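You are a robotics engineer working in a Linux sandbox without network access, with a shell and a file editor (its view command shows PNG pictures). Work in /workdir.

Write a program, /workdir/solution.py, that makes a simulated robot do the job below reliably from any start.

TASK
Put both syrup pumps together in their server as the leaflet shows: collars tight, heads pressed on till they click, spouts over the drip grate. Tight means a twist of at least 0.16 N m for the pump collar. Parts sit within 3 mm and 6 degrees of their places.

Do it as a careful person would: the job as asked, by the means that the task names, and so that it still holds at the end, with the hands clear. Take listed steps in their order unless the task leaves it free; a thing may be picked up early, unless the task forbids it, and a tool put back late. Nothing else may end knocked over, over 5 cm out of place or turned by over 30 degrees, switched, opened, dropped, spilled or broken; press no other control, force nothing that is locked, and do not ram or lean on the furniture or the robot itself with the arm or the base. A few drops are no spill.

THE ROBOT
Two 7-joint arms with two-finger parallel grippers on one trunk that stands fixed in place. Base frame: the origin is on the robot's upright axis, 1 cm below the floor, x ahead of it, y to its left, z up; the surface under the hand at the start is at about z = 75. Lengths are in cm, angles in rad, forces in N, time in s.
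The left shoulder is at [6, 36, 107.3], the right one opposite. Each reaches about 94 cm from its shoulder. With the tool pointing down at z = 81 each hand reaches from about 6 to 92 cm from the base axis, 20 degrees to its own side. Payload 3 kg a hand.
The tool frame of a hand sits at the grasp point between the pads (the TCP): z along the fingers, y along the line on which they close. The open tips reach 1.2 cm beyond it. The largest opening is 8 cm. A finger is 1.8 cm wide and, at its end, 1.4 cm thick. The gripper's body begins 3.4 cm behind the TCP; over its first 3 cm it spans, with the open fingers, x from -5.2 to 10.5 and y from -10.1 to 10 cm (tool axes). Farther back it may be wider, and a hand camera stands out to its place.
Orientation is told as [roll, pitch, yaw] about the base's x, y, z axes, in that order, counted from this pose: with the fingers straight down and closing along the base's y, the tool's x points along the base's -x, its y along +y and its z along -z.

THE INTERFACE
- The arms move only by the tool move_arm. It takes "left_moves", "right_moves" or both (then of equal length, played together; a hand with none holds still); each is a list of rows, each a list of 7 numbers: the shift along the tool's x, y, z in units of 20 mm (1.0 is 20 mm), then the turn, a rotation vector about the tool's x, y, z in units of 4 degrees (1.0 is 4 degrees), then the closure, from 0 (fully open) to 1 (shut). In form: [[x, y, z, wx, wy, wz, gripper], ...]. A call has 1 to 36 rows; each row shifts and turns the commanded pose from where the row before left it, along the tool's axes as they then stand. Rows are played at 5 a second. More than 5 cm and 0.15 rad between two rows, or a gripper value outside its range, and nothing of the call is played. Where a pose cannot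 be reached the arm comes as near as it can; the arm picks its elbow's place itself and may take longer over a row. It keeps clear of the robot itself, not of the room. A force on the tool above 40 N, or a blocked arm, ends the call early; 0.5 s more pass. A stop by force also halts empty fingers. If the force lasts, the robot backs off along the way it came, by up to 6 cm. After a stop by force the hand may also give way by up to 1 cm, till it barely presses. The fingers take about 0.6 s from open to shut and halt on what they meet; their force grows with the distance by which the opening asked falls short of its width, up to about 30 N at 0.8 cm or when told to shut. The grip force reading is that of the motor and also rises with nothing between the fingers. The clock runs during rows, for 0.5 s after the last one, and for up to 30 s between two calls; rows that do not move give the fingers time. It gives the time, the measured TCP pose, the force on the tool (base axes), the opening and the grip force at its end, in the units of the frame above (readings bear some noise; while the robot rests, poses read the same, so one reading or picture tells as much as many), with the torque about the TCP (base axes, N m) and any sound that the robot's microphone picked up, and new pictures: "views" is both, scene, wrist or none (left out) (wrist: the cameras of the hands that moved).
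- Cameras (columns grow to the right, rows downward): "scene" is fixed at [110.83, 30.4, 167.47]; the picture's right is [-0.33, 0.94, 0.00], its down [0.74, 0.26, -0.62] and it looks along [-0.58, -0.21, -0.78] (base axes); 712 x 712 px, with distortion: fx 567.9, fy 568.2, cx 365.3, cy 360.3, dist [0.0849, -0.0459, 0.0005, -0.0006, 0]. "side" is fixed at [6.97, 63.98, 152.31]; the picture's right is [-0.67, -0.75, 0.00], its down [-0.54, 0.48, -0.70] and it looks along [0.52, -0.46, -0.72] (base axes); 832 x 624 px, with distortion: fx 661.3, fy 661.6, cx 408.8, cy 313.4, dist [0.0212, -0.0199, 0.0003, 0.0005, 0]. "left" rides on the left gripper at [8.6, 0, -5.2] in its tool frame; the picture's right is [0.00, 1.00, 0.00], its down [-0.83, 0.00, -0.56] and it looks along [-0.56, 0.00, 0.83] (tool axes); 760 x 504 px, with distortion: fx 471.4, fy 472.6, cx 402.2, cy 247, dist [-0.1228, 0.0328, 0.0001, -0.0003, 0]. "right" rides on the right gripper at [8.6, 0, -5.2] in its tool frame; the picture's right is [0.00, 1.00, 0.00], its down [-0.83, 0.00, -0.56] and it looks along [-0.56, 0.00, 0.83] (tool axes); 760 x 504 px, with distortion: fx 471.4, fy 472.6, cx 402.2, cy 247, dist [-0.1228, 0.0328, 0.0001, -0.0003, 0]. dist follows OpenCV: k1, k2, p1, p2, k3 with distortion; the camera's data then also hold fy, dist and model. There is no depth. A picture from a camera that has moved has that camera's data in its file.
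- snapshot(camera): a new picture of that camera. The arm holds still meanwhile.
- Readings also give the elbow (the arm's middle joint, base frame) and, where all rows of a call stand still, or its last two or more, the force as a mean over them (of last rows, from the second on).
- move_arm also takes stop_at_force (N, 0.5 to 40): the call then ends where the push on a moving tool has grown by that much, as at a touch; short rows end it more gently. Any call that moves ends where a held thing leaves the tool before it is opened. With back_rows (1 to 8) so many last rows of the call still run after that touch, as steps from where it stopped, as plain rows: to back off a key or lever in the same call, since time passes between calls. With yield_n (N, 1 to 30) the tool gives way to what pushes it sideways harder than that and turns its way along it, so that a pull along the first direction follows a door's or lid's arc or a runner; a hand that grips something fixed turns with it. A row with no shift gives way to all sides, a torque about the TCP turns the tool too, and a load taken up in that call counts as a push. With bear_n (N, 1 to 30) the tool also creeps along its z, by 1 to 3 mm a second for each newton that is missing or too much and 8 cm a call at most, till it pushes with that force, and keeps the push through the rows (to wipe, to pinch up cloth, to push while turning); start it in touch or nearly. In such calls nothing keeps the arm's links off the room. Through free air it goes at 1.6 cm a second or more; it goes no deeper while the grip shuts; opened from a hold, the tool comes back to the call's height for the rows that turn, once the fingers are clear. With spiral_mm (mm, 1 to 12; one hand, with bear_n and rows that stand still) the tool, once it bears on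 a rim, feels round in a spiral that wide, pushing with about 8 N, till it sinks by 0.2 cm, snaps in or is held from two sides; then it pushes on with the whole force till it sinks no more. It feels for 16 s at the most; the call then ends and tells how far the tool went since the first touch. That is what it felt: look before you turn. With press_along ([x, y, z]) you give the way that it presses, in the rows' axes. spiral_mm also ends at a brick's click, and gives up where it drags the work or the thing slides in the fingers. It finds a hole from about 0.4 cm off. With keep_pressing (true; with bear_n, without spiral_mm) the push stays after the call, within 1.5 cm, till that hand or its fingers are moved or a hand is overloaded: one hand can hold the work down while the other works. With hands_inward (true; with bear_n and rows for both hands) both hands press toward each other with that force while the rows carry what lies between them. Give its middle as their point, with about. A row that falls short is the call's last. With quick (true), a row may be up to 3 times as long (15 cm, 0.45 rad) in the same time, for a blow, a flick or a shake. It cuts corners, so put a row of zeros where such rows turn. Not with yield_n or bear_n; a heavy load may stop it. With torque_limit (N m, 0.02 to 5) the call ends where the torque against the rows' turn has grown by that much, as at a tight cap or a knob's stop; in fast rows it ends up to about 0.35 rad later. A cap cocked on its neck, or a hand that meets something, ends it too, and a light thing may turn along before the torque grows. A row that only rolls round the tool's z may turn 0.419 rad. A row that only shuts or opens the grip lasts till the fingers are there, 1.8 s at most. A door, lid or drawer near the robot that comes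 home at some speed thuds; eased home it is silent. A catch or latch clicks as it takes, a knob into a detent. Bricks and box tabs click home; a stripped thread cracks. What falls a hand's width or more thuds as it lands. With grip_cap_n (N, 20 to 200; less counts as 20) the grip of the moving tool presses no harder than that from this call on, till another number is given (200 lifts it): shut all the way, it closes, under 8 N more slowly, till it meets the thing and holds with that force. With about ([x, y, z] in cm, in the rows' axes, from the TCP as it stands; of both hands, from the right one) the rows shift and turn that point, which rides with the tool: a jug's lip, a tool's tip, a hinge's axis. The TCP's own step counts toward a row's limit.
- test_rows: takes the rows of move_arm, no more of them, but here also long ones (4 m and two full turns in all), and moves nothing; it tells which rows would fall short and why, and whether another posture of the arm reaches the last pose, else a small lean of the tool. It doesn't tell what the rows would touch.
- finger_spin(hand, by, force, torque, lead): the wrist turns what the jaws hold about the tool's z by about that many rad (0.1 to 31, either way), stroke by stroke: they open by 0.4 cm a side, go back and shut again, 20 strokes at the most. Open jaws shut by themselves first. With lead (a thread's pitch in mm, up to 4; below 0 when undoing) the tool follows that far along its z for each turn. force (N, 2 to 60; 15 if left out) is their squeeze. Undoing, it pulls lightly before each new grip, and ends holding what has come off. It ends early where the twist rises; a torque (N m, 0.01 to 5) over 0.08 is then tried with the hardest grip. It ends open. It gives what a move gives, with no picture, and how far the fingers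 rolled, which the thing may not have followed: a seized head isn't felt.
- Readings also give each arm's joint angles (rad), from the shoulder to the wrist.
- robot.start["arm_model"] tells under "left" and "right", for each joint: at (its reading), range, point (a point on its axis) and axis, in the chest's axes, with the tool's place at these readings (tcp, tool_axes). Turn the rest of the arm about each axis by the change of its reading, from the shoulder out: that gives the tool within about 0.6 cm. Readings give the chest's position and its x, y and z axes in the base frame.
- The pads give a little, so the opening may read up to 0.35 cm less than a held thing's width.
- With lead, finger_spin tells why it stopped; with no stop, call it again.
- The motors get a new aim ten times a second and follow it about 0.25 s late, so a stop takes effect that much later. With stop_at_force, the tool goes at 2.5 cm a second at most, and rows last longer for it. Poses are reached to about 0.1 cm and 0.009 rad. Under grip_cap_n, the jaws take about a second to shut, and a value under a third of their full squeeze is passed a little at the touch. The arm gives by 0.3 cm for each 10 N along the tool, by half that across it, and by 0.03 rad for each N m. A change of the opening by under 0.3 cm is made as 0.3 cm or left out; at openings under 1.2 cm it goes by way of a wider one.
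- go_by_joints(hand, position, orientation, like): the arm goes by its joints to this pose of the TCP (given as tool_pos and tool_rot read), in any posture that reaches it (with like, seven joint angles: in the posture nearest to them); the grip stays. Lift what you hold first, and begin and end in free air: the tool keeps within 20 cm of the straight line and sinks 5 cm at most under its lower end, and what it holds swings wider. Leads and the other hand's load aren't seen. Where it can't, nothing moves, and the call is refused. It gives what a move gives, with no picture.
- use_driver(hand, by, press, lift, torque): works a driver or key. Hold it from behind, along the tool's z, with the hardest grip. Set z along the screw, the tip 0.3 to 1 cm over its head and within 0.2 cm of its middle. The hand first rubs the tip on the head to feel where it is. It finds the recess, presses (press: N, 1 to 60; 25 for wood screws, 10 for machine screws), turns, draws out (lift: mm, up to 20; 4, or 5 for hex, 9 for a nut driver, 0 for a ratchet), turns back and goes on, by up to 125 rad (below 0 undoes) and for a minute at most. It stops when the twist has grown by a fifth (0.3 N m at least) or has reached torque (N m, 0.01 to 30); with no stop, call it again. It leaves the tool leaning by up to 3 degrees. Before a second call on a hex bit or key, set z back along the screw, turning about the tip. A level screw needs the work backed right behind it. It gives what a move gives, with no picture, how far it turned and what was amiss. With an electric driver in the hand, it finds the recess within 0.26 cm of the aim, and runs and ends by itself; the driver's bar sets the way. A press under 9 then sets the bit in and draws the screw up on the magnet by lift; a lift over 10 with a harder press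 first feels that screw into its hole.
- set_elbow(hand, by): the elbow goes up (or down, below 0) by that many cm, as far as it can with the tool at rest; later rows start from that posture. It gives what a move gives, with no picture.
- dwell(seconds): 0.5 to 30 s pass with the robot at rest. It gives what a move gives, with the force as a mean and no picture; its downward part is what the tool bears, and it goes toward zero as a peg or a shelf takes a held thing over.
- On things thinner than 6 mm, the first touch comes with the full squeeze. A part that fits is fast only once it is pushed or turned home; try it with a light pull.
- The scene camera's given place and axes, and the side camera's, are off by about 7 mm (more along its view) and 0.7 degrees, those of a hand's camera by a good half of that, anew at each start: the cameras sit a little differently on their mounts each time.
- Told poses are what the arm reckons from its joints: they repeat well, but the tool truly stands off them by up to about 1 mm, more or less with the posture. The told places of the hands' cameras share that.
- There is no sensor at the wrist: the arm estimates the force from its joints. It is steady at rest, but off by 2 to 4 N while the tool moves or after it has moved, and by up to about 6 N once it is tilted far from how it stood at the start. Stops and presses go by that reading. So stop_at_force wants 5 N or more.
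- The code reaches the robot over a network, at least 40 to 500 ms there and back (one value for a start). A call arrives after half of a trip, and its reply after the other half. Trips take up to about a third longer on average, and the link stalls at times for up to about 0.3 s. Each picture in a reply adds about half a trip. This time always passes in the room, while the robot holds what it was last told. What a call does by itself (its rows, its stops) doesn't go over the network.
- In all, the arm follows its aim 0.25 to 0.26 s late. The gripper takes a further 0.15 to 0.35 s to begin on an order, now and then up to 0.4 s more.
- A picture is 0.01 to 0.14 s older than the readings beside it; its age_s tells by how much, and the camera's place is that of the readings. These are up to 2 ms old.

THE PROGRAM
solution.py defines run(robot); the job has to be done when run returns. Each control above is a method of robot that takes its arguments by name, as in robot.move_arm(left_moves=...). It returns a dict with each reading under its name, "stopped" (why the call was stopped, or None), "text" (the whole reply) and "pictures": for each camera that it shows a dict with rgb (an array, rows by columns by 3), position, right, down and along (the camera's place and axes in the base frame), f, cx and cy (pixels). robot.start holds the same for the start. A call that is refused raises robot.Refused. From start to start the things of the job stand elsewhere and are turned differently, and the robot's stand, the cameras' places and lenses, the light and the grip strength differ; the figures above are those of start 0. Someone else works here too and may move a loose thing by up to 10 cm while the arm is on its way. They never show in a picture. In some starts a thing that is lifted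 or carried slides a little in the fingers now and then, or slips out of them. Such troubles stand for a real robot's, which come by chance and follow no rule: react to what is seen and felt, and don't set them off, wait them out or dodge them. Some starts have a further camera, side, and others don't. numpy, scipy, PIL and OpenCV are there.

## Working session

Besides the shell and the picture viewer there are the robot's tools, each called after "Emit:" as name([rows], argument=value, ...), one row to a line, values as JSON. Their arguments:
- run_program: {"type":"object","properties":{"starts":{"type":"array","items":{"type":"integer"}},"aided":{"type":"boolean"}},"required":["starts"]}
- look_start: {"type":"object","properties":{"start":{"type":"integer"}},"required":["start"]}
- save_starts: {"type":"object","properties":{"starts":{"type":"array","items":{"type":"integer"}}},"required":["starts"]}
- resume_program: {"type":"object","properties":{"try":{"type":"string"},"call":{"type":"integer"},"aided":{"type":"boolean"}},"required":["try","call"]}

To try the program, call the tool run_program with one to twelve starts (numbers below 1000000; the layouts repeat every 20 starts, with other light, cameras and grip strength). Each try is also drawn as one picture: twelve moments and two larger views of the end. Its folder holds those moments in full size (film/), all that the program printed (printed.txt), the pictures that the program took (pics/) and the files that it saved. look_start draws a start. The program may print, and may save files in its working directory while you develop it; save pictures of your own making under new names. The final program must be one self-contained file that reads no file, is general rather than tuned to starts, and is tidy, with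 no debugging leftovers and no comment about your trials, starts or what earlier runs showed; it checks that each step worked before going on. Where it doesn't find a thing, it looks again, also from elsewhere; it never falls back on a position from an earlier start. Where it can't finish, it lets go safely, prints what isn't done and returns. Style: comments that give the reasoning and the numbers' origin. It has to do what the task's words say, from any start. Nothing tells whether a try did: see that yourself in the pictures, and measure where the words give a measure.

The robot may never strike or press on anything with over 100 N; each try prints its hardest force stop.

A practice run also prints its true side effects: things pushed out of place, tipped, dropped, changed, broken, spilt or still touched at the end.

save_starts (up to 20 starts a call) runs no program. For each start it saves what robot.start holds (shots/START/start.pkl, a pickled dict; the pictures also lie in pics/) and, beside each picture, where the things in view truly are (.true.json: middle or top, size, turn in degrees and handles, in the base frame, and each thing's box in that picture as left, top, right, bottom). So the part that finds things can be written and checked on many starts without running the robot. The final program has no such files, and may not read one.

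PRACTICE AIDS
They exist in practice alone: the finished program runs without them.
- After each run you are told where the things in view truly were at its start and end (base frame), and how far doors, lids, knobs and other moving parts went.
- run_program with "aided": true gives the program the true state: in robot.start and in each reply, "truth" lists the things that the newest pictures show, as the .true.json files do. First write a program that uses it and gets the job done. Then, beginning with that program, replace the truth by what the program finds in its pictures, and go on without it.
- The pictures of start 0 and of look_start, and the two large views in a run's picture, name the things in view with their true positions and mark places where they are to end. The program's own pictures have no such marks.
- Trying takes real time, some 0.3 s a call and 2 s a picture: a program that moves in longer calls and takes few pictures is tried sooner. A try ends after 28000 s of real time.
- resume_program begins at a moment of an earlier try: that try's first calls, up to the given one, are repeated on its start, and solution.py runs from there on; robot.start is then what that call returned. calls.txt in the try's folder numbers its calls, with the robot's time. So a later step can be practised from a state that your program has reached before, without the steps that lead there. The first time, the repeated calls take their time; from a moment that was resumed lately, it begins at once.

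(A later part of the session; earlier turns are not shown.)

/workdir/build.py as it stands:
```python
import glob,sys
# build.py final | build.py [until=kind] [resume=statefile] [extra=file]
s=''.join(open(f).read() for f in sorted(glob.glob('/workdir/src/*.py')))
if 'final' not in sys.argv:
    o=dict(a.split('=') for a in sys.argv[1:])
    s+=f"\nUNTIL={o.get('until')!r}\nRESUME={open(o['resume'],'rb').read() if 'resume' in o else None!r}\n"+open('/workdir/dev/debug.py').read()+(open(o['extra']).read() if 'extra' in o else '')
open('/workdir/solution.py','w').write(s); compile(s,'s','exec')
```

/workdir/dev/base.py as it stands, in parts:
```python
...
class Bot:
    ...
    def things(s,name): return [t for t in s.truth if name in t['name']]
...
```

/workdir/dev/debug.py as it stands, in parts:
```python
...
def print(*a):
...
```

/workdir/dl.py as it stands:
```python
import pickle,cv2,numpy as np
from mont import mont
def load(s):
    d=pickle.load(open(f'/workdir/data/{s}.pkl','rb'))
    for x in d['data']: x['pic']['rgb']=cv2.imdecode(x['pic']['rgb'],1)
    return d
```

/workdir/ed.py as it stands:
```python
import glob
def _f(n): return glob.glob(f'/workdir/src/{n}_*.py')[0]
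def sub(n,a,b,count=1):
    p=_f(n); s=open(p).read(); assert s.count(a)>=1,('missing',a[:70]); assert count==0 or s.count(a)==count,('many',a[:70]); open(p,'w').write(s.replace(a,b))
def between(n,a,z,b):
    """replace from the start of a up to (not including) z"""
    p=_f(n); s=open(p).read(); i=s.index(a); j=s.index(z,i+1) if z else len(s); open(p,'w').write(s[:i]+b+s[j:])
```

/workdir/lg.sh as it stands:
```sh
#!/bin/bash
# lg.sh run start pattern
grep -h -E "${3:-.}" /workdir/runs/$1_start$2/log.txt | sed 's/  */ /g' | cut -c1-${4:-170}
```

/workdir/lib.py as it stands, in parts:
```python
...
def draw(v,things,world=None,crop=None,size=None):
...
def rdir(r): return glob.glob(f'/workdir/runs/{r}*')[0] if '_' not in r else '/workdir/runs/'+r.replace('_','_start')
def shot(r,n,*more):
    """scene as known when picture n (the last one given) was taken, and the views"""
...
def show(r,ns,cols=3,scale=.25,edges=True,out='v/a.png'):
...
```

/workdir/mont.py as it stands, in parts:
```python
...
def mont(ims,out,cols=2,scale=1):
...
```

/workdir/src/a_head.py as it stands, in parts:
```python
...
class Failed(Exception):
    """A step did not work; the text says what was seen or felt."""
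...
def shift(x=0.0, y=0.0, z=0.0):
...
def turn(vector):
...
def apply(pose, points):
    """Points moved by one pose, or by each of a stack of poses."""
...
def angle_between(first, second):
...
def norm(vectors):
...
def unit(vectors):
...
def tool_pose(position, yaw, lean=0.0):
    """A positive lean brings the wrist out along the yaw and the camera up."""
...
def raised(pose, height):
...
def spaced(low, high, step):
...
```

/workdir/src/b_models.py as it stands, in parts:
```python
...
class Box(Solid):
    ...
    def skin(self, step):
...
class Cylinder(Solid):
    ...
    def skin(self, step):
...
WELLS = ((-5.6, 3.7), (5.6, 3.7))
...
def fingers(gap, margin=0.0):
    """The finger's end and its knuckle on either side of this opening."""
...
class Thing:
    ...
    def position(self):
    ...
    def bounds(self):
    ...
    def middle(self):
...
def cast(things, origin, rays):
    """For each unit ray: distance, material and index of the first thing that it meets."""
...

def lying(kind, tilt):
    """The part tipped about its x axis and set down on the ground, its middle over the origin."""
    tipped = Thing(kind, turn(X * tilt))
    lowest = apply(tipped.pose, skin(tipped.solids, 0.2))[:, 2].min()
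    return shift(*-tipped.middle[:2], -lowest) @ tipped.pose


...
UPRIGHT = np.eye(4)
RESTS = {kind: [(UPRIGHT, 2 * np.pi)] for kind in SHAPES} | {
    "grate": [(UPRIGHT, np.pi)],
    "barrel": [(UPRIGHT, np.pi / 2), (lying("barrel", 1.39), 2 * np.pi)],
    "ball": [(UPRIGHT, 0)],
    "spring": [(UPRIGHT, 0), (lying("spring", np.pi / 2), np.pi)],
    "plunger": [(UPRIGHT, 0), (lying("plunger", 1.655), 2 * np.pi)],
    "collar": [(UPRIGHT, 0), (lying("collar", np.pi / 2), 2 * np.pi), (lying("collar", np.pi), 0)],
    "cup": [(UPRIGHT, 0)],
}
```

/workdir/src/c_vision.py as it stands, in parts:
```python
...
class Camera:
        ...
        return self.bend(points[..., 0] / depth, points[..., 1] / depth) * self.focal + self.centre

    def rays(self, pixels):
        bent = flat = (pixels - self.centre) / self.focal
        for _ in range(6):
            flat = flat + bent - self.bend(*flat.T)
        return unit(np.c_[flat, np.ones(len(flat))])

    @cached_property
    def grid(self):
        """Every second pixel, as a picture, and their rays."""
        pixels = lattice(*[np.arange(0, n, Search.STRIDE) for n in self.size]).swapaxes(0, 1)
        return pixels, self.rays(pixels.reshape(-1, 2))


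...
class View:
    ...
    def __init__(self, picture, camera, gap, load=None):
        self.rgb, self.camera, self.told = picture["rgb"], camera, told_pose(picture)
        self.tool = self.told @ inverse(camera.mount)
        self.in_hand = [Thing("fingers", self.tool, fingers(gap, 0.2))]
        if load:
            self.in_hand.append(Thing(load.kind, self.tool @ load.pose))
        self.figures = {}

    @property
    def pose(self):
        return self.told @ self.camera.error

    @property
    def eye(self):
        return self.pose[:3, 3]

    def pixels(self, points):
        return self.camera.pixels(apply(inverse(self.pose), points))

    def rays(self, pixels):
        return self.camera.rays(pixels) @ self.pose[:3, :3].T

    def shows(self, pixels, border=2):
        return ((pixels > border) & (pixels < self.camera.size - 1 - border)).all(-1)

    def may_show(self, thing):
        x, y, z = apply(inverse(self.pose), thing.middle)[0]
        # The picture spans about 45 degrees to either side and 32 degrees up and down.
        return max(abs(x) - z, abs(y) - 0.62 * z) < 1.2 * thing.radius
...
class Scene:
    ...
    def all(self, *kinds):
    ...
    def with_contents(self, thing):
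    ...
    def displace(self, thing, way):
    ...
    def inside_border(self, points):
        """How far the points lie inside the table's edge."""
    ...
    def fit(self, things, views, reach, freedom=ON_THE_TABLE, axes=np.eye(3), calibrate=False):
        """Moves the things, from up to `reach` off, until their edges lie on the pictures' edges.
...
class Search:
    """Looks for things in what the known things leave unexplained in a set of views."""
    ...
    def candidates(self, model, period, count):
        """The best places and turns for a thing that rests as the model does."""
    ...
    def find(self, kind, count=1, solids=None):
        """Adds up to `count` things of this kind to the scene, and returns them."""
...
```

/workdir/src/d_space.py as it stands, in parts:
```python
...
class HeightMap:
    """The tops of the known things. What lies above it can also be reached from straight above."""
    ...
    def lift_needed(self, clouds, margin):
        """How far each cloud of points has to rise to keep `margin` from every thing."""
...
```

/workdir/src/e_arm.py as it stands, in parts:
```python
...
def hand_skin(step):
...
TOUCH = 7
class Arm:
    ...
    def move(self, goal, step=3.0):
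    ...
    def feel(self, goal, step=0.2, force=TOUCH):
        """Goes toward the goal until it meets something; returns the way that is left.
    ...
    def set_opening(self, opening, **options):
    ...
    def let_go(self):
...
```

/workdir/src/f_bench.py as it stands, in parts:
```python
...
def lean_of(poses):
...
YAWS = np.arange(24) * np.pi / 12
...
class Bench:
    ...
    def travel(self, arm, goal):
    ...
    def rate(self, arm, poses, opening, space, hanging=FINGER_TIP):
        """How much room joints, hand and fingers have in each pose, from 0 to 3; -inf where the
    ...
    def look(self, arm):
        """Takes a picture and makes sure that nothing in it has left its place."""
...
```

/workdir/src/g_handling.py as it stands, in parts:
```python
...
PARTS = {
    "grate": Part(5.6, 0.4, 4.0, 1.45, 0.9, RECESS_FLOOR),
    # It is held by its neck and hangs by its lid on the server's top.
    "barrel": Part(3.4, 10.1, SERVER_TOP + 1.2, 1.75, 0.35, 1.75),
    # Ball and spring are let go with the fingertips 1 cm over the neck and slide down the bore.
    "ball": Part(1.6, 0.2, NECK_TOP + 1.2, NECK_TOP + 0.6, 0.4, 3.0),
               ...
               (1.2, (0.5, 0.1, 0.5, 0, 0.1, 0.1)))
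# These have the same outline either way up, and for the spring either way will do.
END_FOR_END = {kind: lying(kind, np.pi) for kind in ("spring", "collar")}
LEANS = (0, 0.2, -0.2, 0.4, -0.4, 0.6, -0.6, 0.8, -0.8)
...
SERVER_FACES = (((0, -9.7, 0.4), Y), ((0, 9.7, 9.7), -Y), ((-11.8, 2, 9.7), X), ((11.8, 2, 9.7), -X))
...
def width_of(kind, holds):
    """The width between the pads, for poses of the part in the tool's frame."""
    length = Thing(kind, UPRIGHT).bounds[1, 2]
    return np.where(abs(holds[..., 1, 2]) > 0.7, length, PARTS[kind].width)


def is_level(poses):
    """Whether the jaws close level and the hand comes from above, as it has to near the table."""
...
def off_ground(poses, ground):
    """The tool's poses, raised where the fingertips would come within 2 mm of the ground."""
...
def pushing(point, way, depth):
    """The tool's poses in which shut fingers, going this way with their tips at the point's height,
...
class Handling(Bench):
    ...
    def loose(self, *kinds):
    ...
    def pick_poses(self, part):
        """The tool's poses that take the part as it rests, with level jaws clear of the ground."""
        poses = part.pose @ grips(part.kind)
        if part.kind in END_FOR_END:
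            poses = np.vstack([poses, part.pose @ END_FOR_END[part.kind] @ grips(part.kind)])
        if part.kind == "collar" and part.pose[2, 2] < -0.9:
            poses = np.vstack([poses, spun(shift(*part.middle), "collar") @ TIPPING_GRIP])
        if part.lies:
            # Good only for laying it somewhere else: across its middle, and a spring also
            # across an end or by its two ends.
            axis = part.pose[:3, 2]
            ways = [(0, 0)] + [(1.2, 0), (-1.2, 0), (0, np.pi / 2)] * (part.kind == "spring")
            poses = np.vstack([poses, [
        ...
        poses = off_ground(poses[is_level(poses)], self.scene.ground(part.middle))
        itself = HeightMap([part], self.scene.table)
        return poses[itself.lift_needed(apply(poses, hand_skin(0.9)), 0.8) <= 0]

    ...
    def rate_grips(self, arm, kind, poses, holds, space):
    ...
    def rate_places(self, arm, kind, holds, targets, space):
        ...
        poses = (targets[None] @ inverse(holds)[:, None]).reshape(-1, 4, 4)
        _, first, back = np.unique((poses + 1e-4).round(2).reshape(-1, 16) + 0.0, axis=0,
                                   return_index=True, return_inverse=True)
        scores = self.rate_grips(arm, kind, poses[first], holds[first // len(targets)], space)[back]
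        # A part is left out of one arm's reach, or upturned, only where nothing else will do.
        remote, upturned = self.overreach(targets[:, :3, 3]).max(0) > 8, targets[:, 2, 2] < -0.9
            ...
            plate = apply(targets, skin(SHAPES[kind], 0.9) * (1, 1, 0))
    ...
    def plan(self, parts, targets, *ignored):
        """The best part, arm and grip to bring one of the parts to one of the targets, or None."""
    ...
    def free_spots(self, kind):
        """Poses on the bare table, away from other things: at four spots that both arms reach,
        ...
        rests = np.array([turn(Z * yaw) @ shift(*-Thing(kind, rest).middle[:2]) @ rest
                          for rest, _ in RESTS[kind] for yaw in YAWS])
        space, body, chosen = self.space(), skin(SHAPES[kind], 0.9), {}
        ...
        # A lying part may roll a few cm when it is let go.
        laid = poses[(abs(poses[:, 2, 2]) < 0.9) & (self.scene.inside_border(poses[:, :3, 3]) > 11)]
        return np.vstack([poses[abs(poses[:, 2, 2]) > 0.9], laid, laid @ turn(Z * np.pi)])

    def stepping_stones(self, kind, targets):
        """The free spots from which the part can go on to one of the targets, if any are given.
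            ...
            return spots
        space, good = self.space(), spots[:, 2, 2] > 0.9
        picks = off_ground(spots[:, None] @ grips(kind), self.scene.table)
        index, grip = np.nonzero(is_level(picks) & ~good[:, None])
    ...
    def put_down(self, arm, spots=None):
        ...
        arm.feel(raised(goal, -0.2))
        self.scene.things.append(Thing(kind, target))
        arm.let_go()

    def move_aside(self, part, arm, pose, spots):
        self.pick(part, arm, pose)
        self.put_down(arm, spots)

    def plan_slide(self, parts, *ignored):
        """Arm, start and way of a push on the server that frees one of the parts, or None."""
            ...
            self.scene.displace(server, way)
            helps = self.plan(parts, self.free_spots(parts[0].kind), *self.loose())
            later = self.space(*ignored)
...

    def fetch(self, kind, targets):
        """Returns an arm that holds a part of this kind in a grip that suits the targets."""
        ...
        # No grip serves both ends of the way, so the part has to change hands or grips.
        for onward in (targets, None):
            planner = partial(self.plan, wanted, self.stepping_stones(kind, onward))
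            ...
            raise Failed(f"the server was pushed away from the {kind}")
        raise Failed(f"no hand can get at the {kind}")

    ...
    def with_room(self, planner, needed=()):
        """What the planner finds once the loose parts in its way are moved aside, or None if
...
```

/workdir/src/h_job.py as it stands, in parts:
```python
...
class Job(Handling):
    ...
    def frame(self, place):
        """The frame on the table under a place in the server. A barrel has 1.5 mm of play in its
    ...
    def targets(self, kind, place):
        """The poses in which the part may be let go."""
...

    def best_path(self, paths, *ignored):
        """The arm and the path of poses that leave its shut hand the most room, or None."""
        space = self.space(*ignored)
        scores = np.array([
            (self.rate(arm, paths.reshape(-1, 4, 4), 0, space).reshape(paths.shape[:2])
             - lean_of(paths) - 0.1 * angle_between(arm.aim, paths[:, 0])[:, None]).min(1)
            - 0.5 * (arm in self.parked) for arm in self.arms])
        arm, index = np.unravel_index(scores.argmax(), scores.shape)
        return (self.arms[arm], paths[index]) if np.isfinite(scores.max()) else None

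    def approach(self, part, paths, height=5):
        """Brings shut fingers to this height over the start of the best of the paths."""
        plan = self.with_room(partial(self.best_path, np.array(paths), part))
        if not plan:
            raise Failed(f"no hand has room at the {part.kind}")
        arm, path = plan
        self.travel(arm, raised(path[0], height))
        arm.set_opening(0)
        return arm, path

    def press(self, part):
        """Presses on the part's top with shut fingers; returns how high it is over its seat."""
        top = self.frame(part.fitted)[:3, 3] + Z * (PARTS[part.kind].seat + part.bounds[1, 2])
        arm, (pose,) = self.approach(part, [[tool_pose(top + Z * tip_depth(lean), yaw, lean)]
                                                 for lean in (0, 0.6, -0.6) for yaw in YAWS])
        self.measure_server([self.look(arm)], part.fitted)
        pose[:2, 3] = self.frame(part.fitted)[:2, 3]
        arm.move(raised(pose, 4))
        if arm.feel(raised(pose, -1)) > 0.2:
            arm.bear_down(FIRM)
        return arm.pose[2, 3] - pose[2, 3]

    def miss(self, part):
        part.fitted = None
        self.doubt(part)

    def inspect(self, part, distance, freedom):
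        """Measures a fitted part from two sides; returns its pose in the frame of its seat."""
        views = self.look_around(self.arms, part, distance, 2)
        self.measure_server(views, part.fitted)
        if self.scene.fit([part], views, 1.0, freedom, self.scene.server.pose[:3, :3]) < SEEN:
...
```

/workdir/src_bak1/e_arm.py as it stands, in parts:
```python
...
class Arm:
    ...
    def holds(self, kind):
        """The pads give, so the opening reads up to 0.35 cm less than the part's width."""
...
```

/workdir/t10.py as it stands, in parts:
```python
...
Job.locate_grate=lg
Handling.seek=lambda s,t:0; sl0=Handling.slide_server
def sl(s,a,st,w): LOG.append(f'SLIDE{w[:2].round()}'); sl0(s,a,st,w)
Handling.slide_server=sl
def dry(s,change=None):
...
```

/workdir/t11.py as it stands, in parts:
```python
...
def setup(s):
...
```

```bash
cd /workdir && cat > e1.py <<'EOF'
from ed import *
sub('b','''def lying(kind, tilt):
    """The part tipped about its x axis and set down on the ground, its middle over the origin."""
    tipped = Thing(kind, turn(X * tilt))
    lowest = apply(tipped.pose, skin(tipped.solids, 0.2))[:, 2].min()
    return shift(*-tipped.middle[:2], -lowest) @ tipped.pose
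''','''def lying(kind, tilt, roll=0.0):
    """The part rolled about y, tipped about x and set down on the ground at the origin."""
    tipped = Thing(kind, turn(X * tilt) @ turn(Y * roll))
    return shift(*-tipped.core[:2], -tipped.foot[:, 2].min()) @ tipped.pose
''')
sub('b','''    @cached_property
    def radius(self):''','''    @property
    def core(self):
        """The middle of its own axis."""
        return apply(self.pose, Z * self.bounds[1, 2] / 2)[0]

    @property
    def foot(self):
        """Points on its underside."""
        points = apply(self.pose, skin(self.solids, 0.45))
        return points[points[:, 2] < points[:, 2].min() + 0.2]

    @cached_property
    def radius(self):''')
sub('b','''    "cup": [(UPRIGHT, 0)],
}''','''    "head": [(rest, 2 * np.pi) for rest in (
        UPRIGHT, lying("head", 0.13, np.pi / 2), lying("head", 0.13, -np.pi / 2),
        lying("head", 0.03, np.pi))],
    "cup": [(UPRIGHT, 0)],
}''')
# handling
sub('g','''# These have the same outline either way up, and for the spring either way will do.
END_FOR_END = {kind: lying(kind, np.pi) for kind in ("spring", "collar")}''','''# These have much the same outline either way up, and for the spring either way will do.
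END_FOR_END = {kind: lying(kind, 0, np.pi) for kind in ("spring", "collar", "head")}
# Grips on a lying part that are good only for laying it somewhere else: how far along from the
# middle of its axis, and the turn from closing across it.
RELAY_GRIPS = {"spring": [(0, 0), (1.2, 0), (-1.2, 0), (0, np.pi / 2)],
               "plunger": [(0, 0), (1.7, 0), (3.4, 0)], "head": [(0, np.pi / 2)]}''')
between('g','''            # Good only for laying it somewhere else''','''        itself = HeightMap([part]''','''            axis, ways = part.pose[:3, 2], RELAY_GRIPS.get(part.kind, [(0, 0)])
            poses = np.vstack([poses, [
                tool_pose(part.core + axis * along, np.arctan2(*axis[1::-1]) + yaw + back, lean)
                for (along, yaw), back, lean in itertools.product(ways, (0, np.pi), LEANS)]])
        ground = max(self.scene.ground(part.core), part.foot[:, 2].min())
        poses = off_ground(poses[is_level(poses)], ground)
''')
sub('g','''        laid = poses[(abs(poses[:, 2, 2]) < 0.9) & (self.scene.inside_border(poses[:, :3, 3]) > 11)]
        return np.vstack([poses[abs(poses[:, 2, 2]) > 0.9], laid, laid @ turn(Z * np.pi)])''','''        laid = poses[(abs(poses[:, 2, 2]) < 0.9) & (self.scene.inside_border(poses[:, :3, 3]) > 11)]
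        rolled = laid @ turn(Z * np.pi * (kind != "head"))
        return np.vstack([poses[abs(poses[:, 2, 2]) > 0.9], laid, rolled])''')
between('g','    def plan_slide(','    def fetch(','''    def best_path(self, paths, *ignored):
        """The arm and the path of poses that leave its shut hand the most room, or None."""
        space = self.space(*ignored)
        scores = np.array([
            (self.rate(arm, paths.reshape(-1, 4, 4), 0, space).reshape(paths.shape[:2])
             - lean_of(paths) - 0.1 * angle_between(arm.aim, paths[:, 0])[:, None]).min(1)
            - 0.5 * (arm in self.parked) for arm in self.arms])
        arm, index = np.unravel_index(scores.argmax(), scores.shape)
        return (self.arms[arm], paths[index]) if np.isfinite(scores.max()) else None

    def tumbles(self, parts):
        """Thing, point and way of each push that tips a fallen head over an edge, toward its base.
        No grip can do that: its spout is where a finger would have to be. The way rises as the
        touched point does, by 1.2 cm over 2.7 cm, or the head would only slide."""
        for head in (part for part in parts if part.kind == "head" and part.pose[2, 2] < 0.7):
            across, _, axis = unit(head.pose[:3, :3].T * (1, 1, 0))
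            for onward in [-axis] if head.lies else [across, -across]:
                yield head, head.core - 1.5 * onward + 0.7 * Z, 4 * onward + 1.9 * Z

    def nudges(self, parts):
        """Thing, point and way of each push that may get one of the parts out of a corner. Pushed
        along its axis a lying part does not roll, so those come first, and the server last."""
        for yaws, length, part in itertools.product(((0, 4), (2, 6), (1, 3, 5, 7)), (4, 8, 13), parts):
            for yaw in np.arctan2(*part.pose[1::-1, 2]) + np.pi / 4 * np.array(yaws):
                onward = turn(Z * yaw)[:3, 0]
                point = part.core + onward * (cast([part], part.core - 20 * onward, onward[None])[0] - 20)
                yield part, np.r_[point[:2], part.foot[:, 2].max() + 0.2], length * onward
        server = self.scene.server
        for length, (point, onward) in itertools.product((4, 2), SERVER_FACES):
            way = server.pose[:3, :3] @ onward * length
            if norm(self.slid + way) < 4.5:  # the task lets a thing end 5 cm out of place
                yield server, apply(server.pose, point)[0], way

    def plan_push(self, pushes, parts, *ignored):
        """The first of the pushes that has room and helps with the parts: the thing, the arm and
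        its path up to 1 cm from the thing. Else None."""
        for thing, point, way in pushes(parts):
            group = self.scene.with_contents(thing)
            steps = np.array([shift(*way * share) for share in spaced(0, 1, 2 / norm(way))])
            # A thing may be pushed off the drying board, but not onto it.
            if self.space(*group, *ignored).lift_needed(apply(steps[1:], thing.foot), 0.4).max() > 0.7:
                continue
            self.scene.displace(thing, way)
            helps = way[2] > 1 or self.plan(parts, self.free_spots(parts[0].kind), *self.loose())
            self.scene.displace(thing, -way)
            starts = pushing(point - unit(way), way, 1.5)
            hands = apply(starts, np.vstack([hand_skin(1.8), skin(fingers(0), 0.45)]))
            starts = starts[HeightMap(group, self.scene.table).lift_needed(hands, 0.4) <= 0]
            if helps and len(starts):
                if plan := self.best_path(steps @ starts[:, None], *group, *ignored):
                    return thing, *plan
        return None

    def push(self, thing, arm, path):
        self.travel(arm, raised(path[0], 5))
        arm.set_opening(0)
        self.look(arm)
        if arm.feel(path[0], 0.5) > 0.5:
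            raise Failed(f"the hand met something on its way to the {thing.kind}")
        way = (path[-1] - path[0])[:3, 3]
        # The full server takes up to 25 N to slide.
        way = way - unit(way) * arm.feel(shift(*unit(way)) @ path[-1],
                                         force=33 if thing.kind == "server" else TOUCH)
        self.slid += way * (thing.kind == "server")
        self.scene.displace(thing, way)
        self.doubted.add(thing)
        arm.move(shift(*way) @ path[0])

''')
between('g','        for onward in (targets, None):','        raise Failed(f"no hand can get at','''        for onward, pushes in ((targets, self.tumbles), (None, self.nudges)):
            planner = partial(self.plan, wanted, self.stepping_stones(kind, onward))
            if plan := self.with_room(planner, wanted):
                self.move_aside(*plan, self.stepping_stones(kind, onward))
                raise Failed(f"the {kind} was put down to be taken anew")
            if plan := self.with_room(partial(self.plan_push, pushes, wanted), wanted):
                self.push(*plan)
                raise Failed(f"the {plan[0].kind} was pushed, so that the {kind} can be taken")
''')
between('h','    def best_path(','    def approach(','')
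EOF
python3 e1.py && sed -i 's/sl0=Handling.slide_server/sl0=Handling.push/; s/^def sl(s,a,st,w).*/def sl(s,t,a,p): LOG.append(f"PUSH{t.kind}{(p[-1]-p[0])[:3,3].round()}{a.hand[0]}{lean_of(p[0]):.1f}"); sl0(s,t,a,p)/; s/^Handling.slide_server=sl/Handling.push=sl/' t10.py && cat > t43.py <<'EOF'
from lib import *
sc,V=shot('035_56',100,101,102)
h=[t for t in sc.all('head') if not t.fitted]; print([t.position for t in h]); print([ (t['centre'],t['tilt'],t['yaw']) for t in V[0].x['truth'] if 'head' in t['name']])
import time
t=h[-1]; sc.things.remove(t); S=Search(sc,V,t.position[:2],(16,16))
for rest,per in RESTS['head']:
    t0=time.time()
    for score,th in S.candidates(Thing('head',rest),per,2):
        print(round(score,2),round(sc.fit([th],V,1.1),2),th.middle,th.pose[:3,2],round(time.time()-t0,1))
f=S.find('head'); mont([draw(v,f,sc.things,f[0],600) for v in V],'v/a.png',3,1)
EOF
python3 t43.py; ls runs/035_start56/state*; tail -5 runs/035_start56/calls.txt | cut -c1-200; grep -n "" runs/035_start56/calls.txt | sed -n 668,674p | cut -c1-200
```

```text
[array([56.08, 32.25, 73.02])]
[([53.0, 5.0, 91.8], 1, -91.0), ([63.1, 31.8, 74.3], 90, 12.0)]
0.48 0.21 [63.17 31.49 74.42] [0. 0. 1.] 0.2
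0.18 0.13 [55.9  33.32 74.42] [0. 0. 1.] 0.2
0.48 0.27 [63.33 31.18 74.18] [-0.12  0.99  0.  ] 0.2
0.15 0.17 [62.2  31.3  74.18] [ 0.38 -0.93  0.  ] 0.2
0.66 0.52 [63.27 31.67 74.18] [ 0.22 -0.97  0.  ] 0.2
0.08 0.1 [61.91 30.39 74.18] [-0.46  0.89  0.  ] 0.2
0.61 0.26 [63.17 31.42 74.35] [-0.03 -0.01 -1.  ] 0.2
0.26 0.14 [56.47 28.08 74.35] [ 0.02  0.02 -1.  ] 0.2
runs/035_start56/state116.pkl
runs/035_start56/state148.pkl
runs/035_start56/state177.pkl
runs/035_start56/state203.pkl
runs/035_start56/state232.pkl
runs/035_start56/state259.pkl
runs/035_start56/state286.pkl
runs/035_start56/state324.pkl
runs/035_start56/state390.pkl
runs/035_start56/state48.pkl
runs/035_start56/state501.pkl
runs/035_start56/state625.pkl
runs/035_start56/state656.pkl
1165 1948.8 s snapshot
1166 1953.0 s move_arm
1167 1954.5 s move_arm
1168 1957.1 s go_by_joints
1169 1959.7 s go_by_joints
668:668 1204.9 s move_arm
669:669 1206.9 s move_arm
670:670 1208.8 s move_arm
671:671 1210.2 s move_arm
672:672 1211.5 s move_arm
673:673 1212.9 s go_by_joints
674:674 1214.2 s dwell
```

View /workdir/v/a.png

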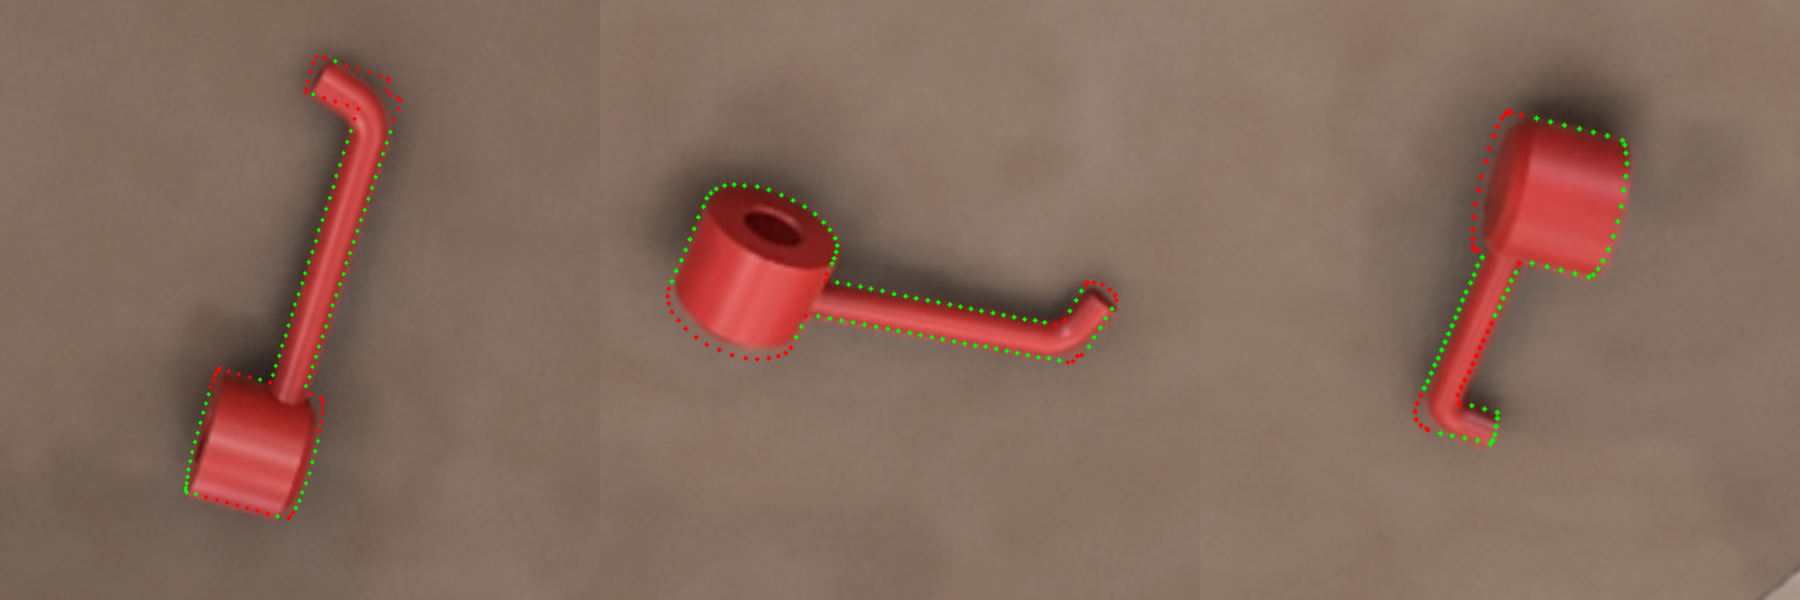

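```bash
cd /workdir && cat > t44.py <<'EOF'
from t11 import *
import time
job,sc=setup(16)
sc.things=[t for t in sc.things if t.kind not in PARTS]+[Thing(k,raised(job.frame(w),PARTS[k].seat),fitted=w) for w in WELLS for k in('barrel','plunger')]
for r in (1,2,3):
    h=Thing('head',shift(63,28,sc.table)@turn(Z*.3)@RESTS['head'][r][0]); sc.things.append(h); t0=time.time()
    try: job.fetch('head',job.targets('head',WELLS[0]))
    except Failed as f: print(f,LOG,time.time()-t0,h.core-Z*sc.table)
    sc.things.remove(h)
EOF
python3 t44.py 2>&1 | tail -20 | cut -c1-220 && python3 build.py resume=runs/035_start56/state656.pkl
```

```text
the head was pushed, so that the head can be taken ['PUSHhead[-4. -1.  2.]l0.0'] 2.392479658126831 [59.18 26.82  3.6 ]
the head was pushed, so that the head can be taken ['PUSHhead[-4. -1.  2.]l0.0', 'PUSHhead[4. 1. 2.]l0.0'] 2.3115739822387695 [66.82 29.18  3.6 ]
the head was pushed, so that the head can be taken ['PUSHhead[-4. -1.  2.]l0.0', 'PUSHhead[4. 1. 2.]l0.0', 'PUSHhead[-4. -1.  2.]l0.0'] 5.43495774269104 [59.18 26.82  3.35]
```

Emit:
resume_program(try="035_start56", call=670, aided=true)

```text
start 56: the program ran to its end; ended at 1554 s after 182 calls; force stops 0; side effects: none; picture: runs/036_start56/film.png
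truly, at the start (base frame, cm): syrup server middle [53.3, -0.7, 78.8], turned -91.0 degrees; drip grate middle [33.6, -12.2, 74.1], turned 92.0 degrees; pump barrel middle [75.9, 8.7, 79.0], turned 10.0 degrees; valve ball middle [59.3, -25.9, 74.8], turned 9.0 degrees; pump spring middle [67.6, 0.0, 75.4], turned 22.0 degrees; pump plunger middle [53.1, -16.2, 77.6], turned 171.0 degrees; pump barrel middle [81.4, 23.3, 79.0], turned -174.0 degrees; valve ball middle [40.8, -30.6, 74.0], turned 37.0 degrees; pump spring middle [47.1, -45.0, 75.4], turned -54.0 degrees; pump plunger middle [44.8, -15.8, 77.6], turned -20.0 degrees; pump collar middle [51.7, 19.1, 74.3], turned 144.0 degrees; pump head middle [41.4, 23.7, 74.5], turned 49.0 degrees; pump collar middle [39.3, 40.4, 74.3], turned 144.0 degrees; pump head middle [60.1, 33.0, 74.5], turned 100.0 degrees; drying board middle [54.3, -29.6, 74.2], turned -98.0 degrees; syrup pump leaflet middle [81.8, -23.4, 86.4], turned -88.0 degrees
truly, at the end (base frame, cm): syrup server middle [53.3, -0.7, 78.8], turned -91.0 degrees; drip grate middle [47.5, -0.5, 75.0], turned 89.0 degrees; pump barrel middle [56.9, -6.3, 80.8], turned -2.0 degrees; valve ball middle [56.9, -6.3, 77.0], turned -149.0 degrees; pump spring middle [56.9, -6.3, 80.6], turned 21.0 degrees; pump plunger middle [56.9, -6.3, 87.3], turned -159.0 degrees; pump barrel middle [57.1, 4.9, 80.8], turned 178.0 degrees; valve ball middle [57.1, 4.8, 77.0], turned 39.0 degrees; pump spring middle [57.0, 4.9, 80.6], turned -57.0 degrees; pump plunger middle [57.1, 4.9, 87.3], turned -21.0 degrees; pump collar middle [57.1, 4.9, 85.9], turned 146.0 degrees; pump head middle [53.0, 5.0, 91.8], turned -91.0 degrees; pump collar middle [56.9,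 -6.3, 85.9], turned 134.0 degrees; pump head middle [68.0, 40.4, 74.3], turned -73.0 degrees; breakfast box right front ear middle [33.1, -76.4, 73.3], turned to -0.0 degrees (shut 90.0, open 0.0); applesauce cup middle [38.6, -59.2, 74.9], turned -95.0 degrees
truly, parts that move: breakfast box right front ear turns from 90 (shut) to 0 (open) degrees: -0 at the start, -0 to -0 on the way, -0 at the end
[8 p2] head: the head is not seen where it was
[25 p6] head: the head was pushed, so that the head can be taken
[44 p10] head: the head was pushed, so that the head can be taken
[63 p14] head: the head was pushed, so that the head can be taken
[82 p18] head: the head was pushed, so that the head can be taken
[101 p22] head: the head was pushed, so that the head can be taken
[120 p26] head: the head was pushed, so that the head can be taken
[139 p30] head: the head was pushed, so that the head can be taken
[158 p34] head: the head was pushed, so that the head can be taken
[177 p38] head: the head was pushed, so that the head can be taken
[177 p38] Stopped: the head could not be fitted. Not done: head.
```

```bash
cd /workdir && cat > t45.py <<'EOF'
from lib import *
import sys
r,k=sys.argv[1:3]
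for f in sorted(glob.glob(rdir(r)+'/p*.pkl'))[int(sys.argv[3]) if len(sys.argv)>3 else 0:]:
    x=pickle.load(open(f,'rb')); s=[(t['centre'],t['tilt'],t['yaw']) for t in x['truth'] if k in t['name'] and t['centre'][2]<x['table']+15]
    if s and s!=globals().get('last'): print(f[-8:-4],s); last=s
EOF
python3 t45.py 036 head; ./lg.sh 036 56 . 150 | sed -n 12,30p; python3 -c "
from lib import *
show('036',[6,7,10,11,14,15])"
```

```text
p002 [([63.1, 31.8, 74.3], 90, 12.0)]
p007 [([63.0, 33.1, 74.3], 90, 2.0)]
p011 [([63.0, 34.4, 74.3], 90, -8.0)]
p015 [([63.3, 35.4, 74.3], 90, -17.0)]
p019 [([63.7, 36.6, 74.3], 90, -26.0)]
p023 [([64.1, 37.4, 74.3], 90, -34.0)]
p027 [([64.7, 38.3, 74.3], 90, -41.0)]
p031 [([65.7, 39.2, 74.3], 90, -52.0)]
p035 [([66.8, 40.0, 74.3], 90, -62.0)]
[2 p1] ===== collar (5.6, 3.7) 1208.8
[2 p1] ===== head (-5.6, 3.7) 1208.8
[2 p1] ===== head (5.6, 3.7) 1208.8
[2 p1] pick head left [56.06 32.31 73.02] lean 0.2 
[8 p2] ! head: the head is not seen where it was
[23 p6] . l stop7 z 3.15 off [ 0.01 -0.09 -0.02] F [-1.9 1.8 -1.9] gap 0.0 
[24 p6] . l stop7 z 5.35 off [-0.05 0.05 -0.15] F [ 0.6 -0.9 -0.5] gap 0.0 
[25 p6] ! head: the head was pushed, so that the head can be taken
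[42 p10] . l stop7 z 3.22 off [0.07 0.05 0.05] F [-0.6 2.5 0.3] gap 0.0 
[43 p10] . l stop7 z 5.44 off [ 0.16 -0.01 -0.06] F [-1.6 1.5 -1.8] gap 0.0 
[44 p10] ! head: the head was pushed, so that the head can be taken
[61 p14] . l stop7 z 3.34 off [ 0. -0.02 0.01] F [-0.2 1.1 -0.1] gap 0.0 
[62 p14] . l stop7 z 5.75 off [0.11 0.02 0.09] F [-1.1 1.9 0.4] gap 0.0 
[63 p14] ! head: the head was pushed, so that the head can be taken
[80 p18] . l stop7 z 3.27 off [ 0.05 0.02 -0.06] F [ 0.6 2.4 -0.2] gap 0.0 
[81 p18] . l stop7 z 5.69 off [0.15 0.06 0.03] F [-2.1 1.1 -1.5] gap 0.0 
[82 p18] ! head: the head was pushed, so that the head can be taken
[99 p22] . l stop7 z 3.34 off [-0.01 0.01 0.01] F [-1.1 1.7 0.2] gap 0.0 
[100 p22] . l stop7 z 5.81 off [ 0.04 -0.1 0.15] F [-2.3 0.6 -0.9] gap 0.0 
```

View /workdir/v/a.png

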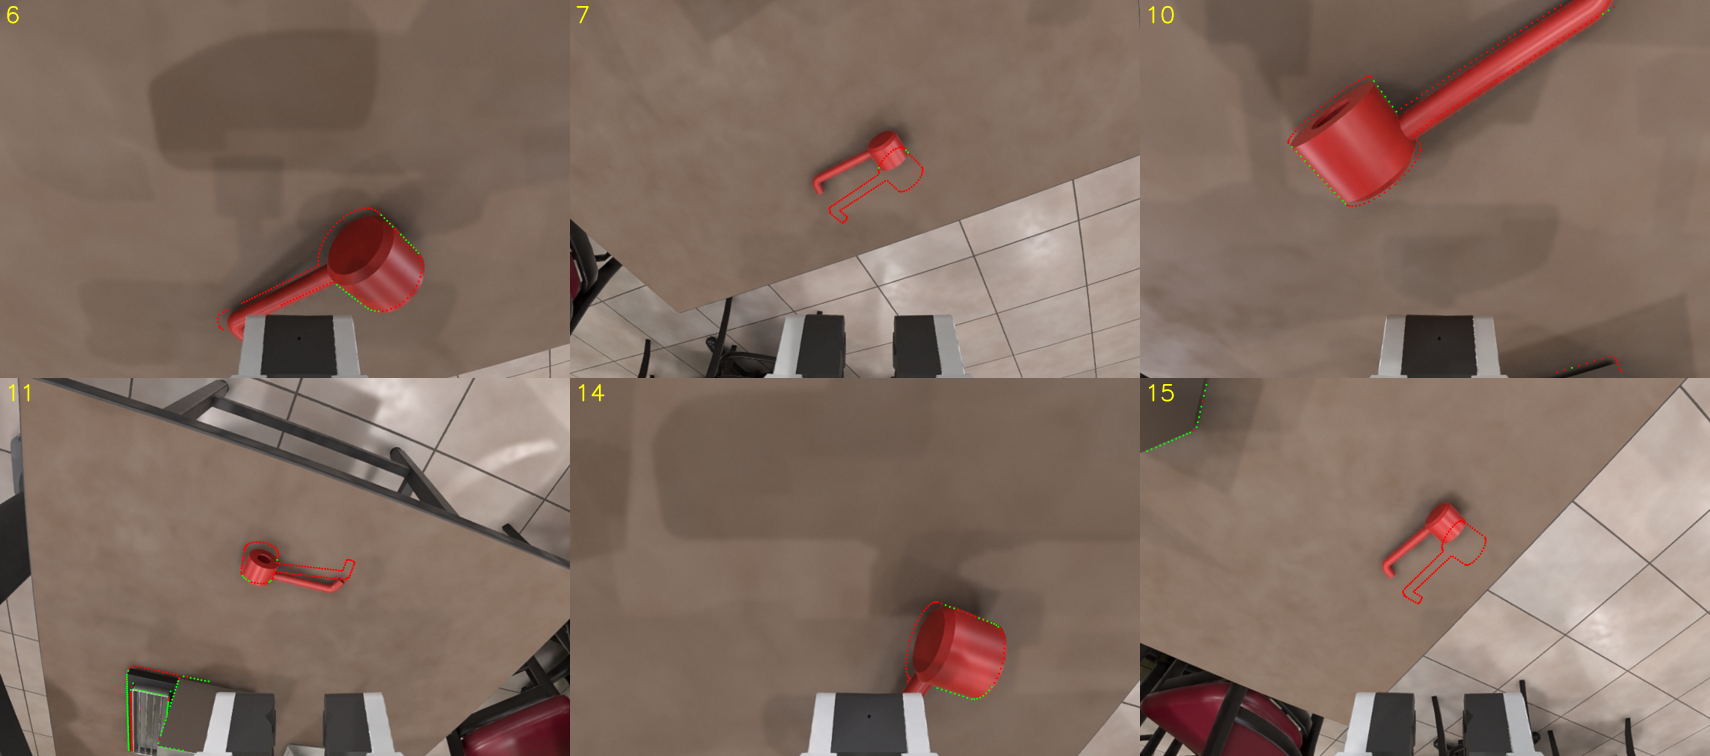

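```bash
cd /workdir && cat > e2.py <<'EOF'
from ed import *
between('g','    def tumbles(','    def nudges(','')
sub('g','def plan_push(self, pushes, parts, *ignored):','def plan_push(self, parts, *ignored):')
sub('g','in pushes(parts):','in self.nudges(parts):')
sub('g','helps = way[2] > 1 or self.plan(','helps = self.plan(')
between('g','        for onward, pushes in (','        raise Failed(f"no hand can get at','''        for onward in (targets, None):
            planner = partial(self.plan, wanted, self.stepping_stones(kind, onward))
            if plan := self.with_room(planner, wanted):
                self.move_aside(*plan, self.stepping_stones(kind, onward))
                raise Failed(f"the {kind} was put down to be taken anew")
        if plan := self.with_room(partial(self.plan_push, wanted), wanted):
            self.push(*plan)
            raise Failed(f"the {plan[0].kind} was pushed, so that the {kind} can be taken")
''')
sub('g','''"head": [(0, np.pi / 2)]}''','''"head": [(0, np.pi / 2), (-0.2, 0.63)]}
# To stand a fallen head up the jaws would have to close in the line of its spout. So it is taken
# across its diagonal, 0.63 rad off that line, and turned about that as far as the table lets the
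# hand: by 1.3 rad, into one of these poses. From there it sinks onto its base.
HEAD_DIAGONAL = 4.15
NEARLY_UPRIGHT = {"head": [lying("head", -0.56, roll) for roll in (-0.41, 0.41)]}''')
sub('g','''    length = Thing(kind, UPRIGHT).bounds[1, 2]
    return np.where(abs(holds[..., 1, 2]) > 0.7, length, PARTS[kind].width)''','''    length, endwise = Thing(kind, UPRIGHT).bounds[1, 2], abs(holds[..., 1, 2])
    return np.select([endwise > 0.9, endwise > 0.4], [length, HEAD_DIAGONAL], PARTS[kind].width)''')
sub('g','''            poses = np.vstack([poses, [
                tool_pose(part.core + axis * along, np.arctan2(*axis[1::-1]) + yaw + back, lean)
''','''            across, side = np.arctan2(*axis[1::-1]), np.copysign(1, part.pose[2, 0])
            poses = np.vstack([poses, [
                tool_pose(part.core + axis * along, across + side * yaw + back, lean)
''')
sub('g','''                          for rest, _ in RESTS[kind] for yaw in YAWS])''','''                          for rest in [rest for rest, _ in RESTS[kind]] + NEARLY_UPRIGHT.get(kind, [])
                          for yaw in YAWS])''')
sub('g','spots[:, 2, 2] > 0.9\n','spots[:, 2, 2] > 0.7\n')
sub('g','''        self.scene.things.append(Thing(kind, target))
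        arm.let_go()
''','''        self.scene.things.append(Thing(kind, target))
        arm.let_go()
        if 0.7 < target[2, 2] < 0.9:  # the spout sinks onto a finger, which has to slip out sideways
            self.doubted.add(self.scene.things[-1])
            arm.feel(shift(*-2.5 * unit(goal[:2, 2])) @ arm.aim)
''')
EOF
python3 e2.py && cat > t44.py <<'EOF'
from t11 import *
import time
job,sc=setup(16)
base=[t for t in sc.things if t.kind not in PARTS]+[Thing(k,raised(job.frame(w),PARTS[k].seat),fitted=w) for w in WELLS for k in('barrel','plunger')]
for r in (1,2,3):
  for yaw in (.3,2,4):
    h=Thing('head',shift(63,28,sc.table)@turn(Z*yaw)@RESTS['head'][r][0]); sc.things=base+[h]; t0=time.time(); LOG.clear()
    try: job.fetch('head',job.targets('head',WELLS[0]))
    except Failed as f:
        h=sc.things[-1]; a=[a for a in job.arms if a not in job.parked][0]; print(f,LOG,round(time.time()-t0),h.core-Z*sc.table,h.pose[2,:3],a.aim[2,:3])
EOF
python3 t44.py 2>&1 | tail -20 | cut -c1-220 && python3 build.py resume=runs/035_start56/state656.pkl
```

```text
(no output)
```

```bash
cd /workdir && cat > e3.py <<'EOF'
from ed import *
sub('g','''        _, first, back = np.unique((poses + 1e-4).round(2).reshape(-1, 16) + 0.0, axis=0,
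                                   return_index=True, return_inverse=True)
        scores = self.rate_grips(arm, kind, poses[first], holds[first // len(targets)], space)[back]
''','''        # With one finger under it, a part could not be let go.
        scores, level = np.full(len(poses), -np.inf), np.flatnonzero(abs(poses[:, 2, 1]) < 0.2)
        _, first, back = np.unique((poses[level] + 1e-4).round(2).reshape(-1, 16) + 0.0, axis=0,
                                   return_index=True, return_inverse=True)
        if len(first := level[first]):
            scores[level] = self.rate_grips(arm, kind, poses[first], holds[first // len(targets)],
                                            space)[back]
''')
EOF
python3 e3.py; python3 t44.py 2>&1 | tail -20 | cut -c1-220 && python3 build.py resume=runs/035_start56/state656.pkl
```

```text
the head was put down to be taken anew ['heaL0.4'] 2 [52.49 22.49  2.15] [-0.34 -0.53  0.78] [ 0.78  0.   -0.62]
the head was put down to be taken anew ['heaL0.4'] 2 [42.6  27.09  2.15] [-0.34 -0.53  0.78] [ 0.78  0.   -0.62]
the head was put down to be taken anew ['heaR0.8'] 2 [ 40.49 -22.49   2.15] [-0.34 -0.53  0.78] [-0.48 -0.   -0.88]
the head was put down to be taken anew ['heaR0.4'] 2 [47.51 17.51  2.16] [ 0.34 -0.53  0.78] [ 0.78 -0.   -0.62]
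the head was put down to be taken anew ['heaL0.4'] 2 [46.6  20.91  2.16] [ 0.34 -0.53  0.78] [ 0.78 -0.   -0.62]
the head was put down to be taken anew ['heaL0.4'] 2 [47.76 27.05  2.16] [ 0.34 -0.53  0.78] [ 0.78 -0.   -0.62]
the head was put down to be taken anew ['heaL0.2'] 15 [52.93 22.93  1.45] [-0.    0.03 -1.  ] [ 0.17  0.01 -0.99]
the head was put down to be taken anew ['heaL0.2'] 18 [45.99 21.07  1.45] [-0.    0.03 -1.  ] [-0.23 -0.   -0.97]
the head was put down to be taken anew ['heaL0.0'] 14 [ 40.93 -22.93   1.45] [-0.    0.03 -1.  ] [-0.03 -0.   -1.  ]
```

Emit:
resume_program(try="035_start56", call=670, aided=true)

```text
start 56: the program ran to its end; ended at 2021 s after 504 calls; force stops 0; side effects: sy head1 on the floor; picture: runs/037_start56/film.png
truly, at the start (base frame, cm): syrup server middle [53.3, -0.7, 78.8], turned -91.0 degrees; drip grate middle [33.6, -12.2, 74.1], turned 92.0 degrees; pump barrel middle [75.9, 8.7, 79.0], turned 10.0 degrees; valve ball middle [59.3, -25.9, 74.8], turned 9.0 degrees; pump spring middle [67.6, 0.0, 75.4], turned 22.0 degrees; pump plunger middle [53.1, -16.2, 77.6], turned 171.0 degrees; pump barrel middle [81.4, 23.3, 79.0], turned -174.0 degrees; valve ball middle [40.8, -30.6, 74.0], turned 37.0 degrees; pump spring middle [47.1, -45.0, 75.4], turned -54.0 degrees; pump plunger middle [44.8, -15.8, 77.6], turned -20.0 degrees; pump collar middle [51.7, 19.1, 74.3], turned 144.0 degrees; pump head middle [41.4, 23.7, 74.5], turned 49.0 degrees; pump collar middle [39.3, 40.4, 74.3], turned 144.0 degrees; pump head middle [60.1, 33.0, 74.5], turned 100.0 degrees; drying board middle [54.3, -29.6, 74.2], turned -98.0 degrees; syrup pump leaflet middle [81.8, -23.4, 86.4],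 turned -88.0 degrees
truly, at the end (base frame, cm): syrup server middle [53.3, -0.7, 78.8], turned -91.0 degrees; drip grate middle [47.5, -0.5, 75.0], turned 89.0 degrees; pump barrel middle [56.9, -6.3, 80.8], turned -2.0 degrees; pump plunger middle [56.9, -6.3, 87.3], turned -159.0 degrees; pump barrel middle [57.1, 4.9, 80.8], turned 178.0 degrees; pump plunger middle [57.1, 4.9, 87.3], turned -21.0 degrees; pump collar middle [57.1, 4.9, 85.9], turned 146.0 degrees; pump head middle [53.0, 5.0, 91.8], turned -91.0 degrees; pump collar middle [56.9, -6.3, 85.9], turned 134.0 degrees; pump head middle [75.8, 66.3, 0.3], turned -116.0 degrees; breakfast box right front ear middle [33.1, -76.4, 73.3], turned to -0.0 degrees (shut 90.0, open 0.0); applesauce cup middle [38.6, -59.2, 74.9], turned -95.0 degrees; breakfast box right side middle [32.1, -88.1, 73.3], turned to 0.0 degrees (shut 90.0, open 0.0); breakfast box wall top middle [44.4, -74.7, 73.3], turned to -0.0 degrees (shut 90.0, open 0.0); breakfast box inner wall middle [44.6, -71.9, 73.3], turned to 0.0 degrees (shut 90.0, open 0.0); breakfast box front wall middle [44.2, -77.4, 73.3], turned to -0.0 degrees (shut 90.0, open 0.0)
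truly, parts that move: breakfast box right front ear turns from 90 (shut) to 0 (open) degrees: -0 at the start, -0 to -0 on the way, -0 at the end; breakfast box right side turns from 90 (shut) to 0 (open) degrees: 0 at the start, 0 to 0 on the way, 0 at the end; breakfast box wall top turns from 90 (shut) to 0 (open) degrees: -0 at the start, -0 to -0 on the way, -0 at the end; breakfast box inner wall turns from 90 (shut) to 0 (open) degrees: 0 at the start, 0 to 0 on the way, 0 at the end; breakfast box front wall turns from 90 (shut) to 0 (open) degrees: -0 at the start, -0 to -0 on the way, -0 at the end
[7 p2] head: the head is not seen where it was
[60 p19] head: the head is nowhere to be seen
[115 p36] head: the head is nowhere to be seen
[170 p53] head: the head is nowhere to be seen
[225 p70] head: the head is nowhere to be seen
[280 p87] head: the head is nowhere to be seen
[335 p104] head: the head is nowhere to be seen
[390 p121] head: the head is nowhere to be seen
[445 p138] head: the head is nowhere to be seen
[500 p155] head: the head is nowhere to be seen
[500 p155] Stopped: the head could not be fitted. Not done: head.
```

```bash
cd /workdir && python3 t45.py 037 head | head -5; python3 t45.py 035_56 head 96| head; ./lg.sh 037 56 . 150 | sed -n 14,20p; python3 -c "
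from lib import *
show('037',[0,2,3,('036',0),('036',2),('036',3)][1:3]+[('036',2),('036',3)],2)"; ls runs/037_start56/film | head -20
```

```text
p002 [([75.8, 66.3, 0.3], 90, -116.0)]
p098 [([60.1, 33.0, 74.5], 1, 100.0)]
p100 [([63.1, 31.8, 74.3], 90, 12.0)]
[2 p1] ===== head (5.6, 3.7) 1209.2
[2 p1] pick head left [56.06 32.31 73.02] lean 0.2 
[5 p1] . l z 24.08 off [-0.01 0.01 -0.03] F [ 0. 0.3 -1. ] gap 4.71 thud 
[7 p2] ! head: the head is not seen where it was
[60 p19] ! head: the head is nowhere to be seen
[115 p36] ! head: the head is nowhere to be seen
[170 p53] ! head: the head is nowhere to be seen
00_1207s.png
01_1271s.png
02_1339s.png
03_1410s.png
04_1484s.png
05_1570s.png
06_1570s.png
07_1660s.png
08_1751s.png
09_1843s.png
10_1944s.png
11_2021s.png
```

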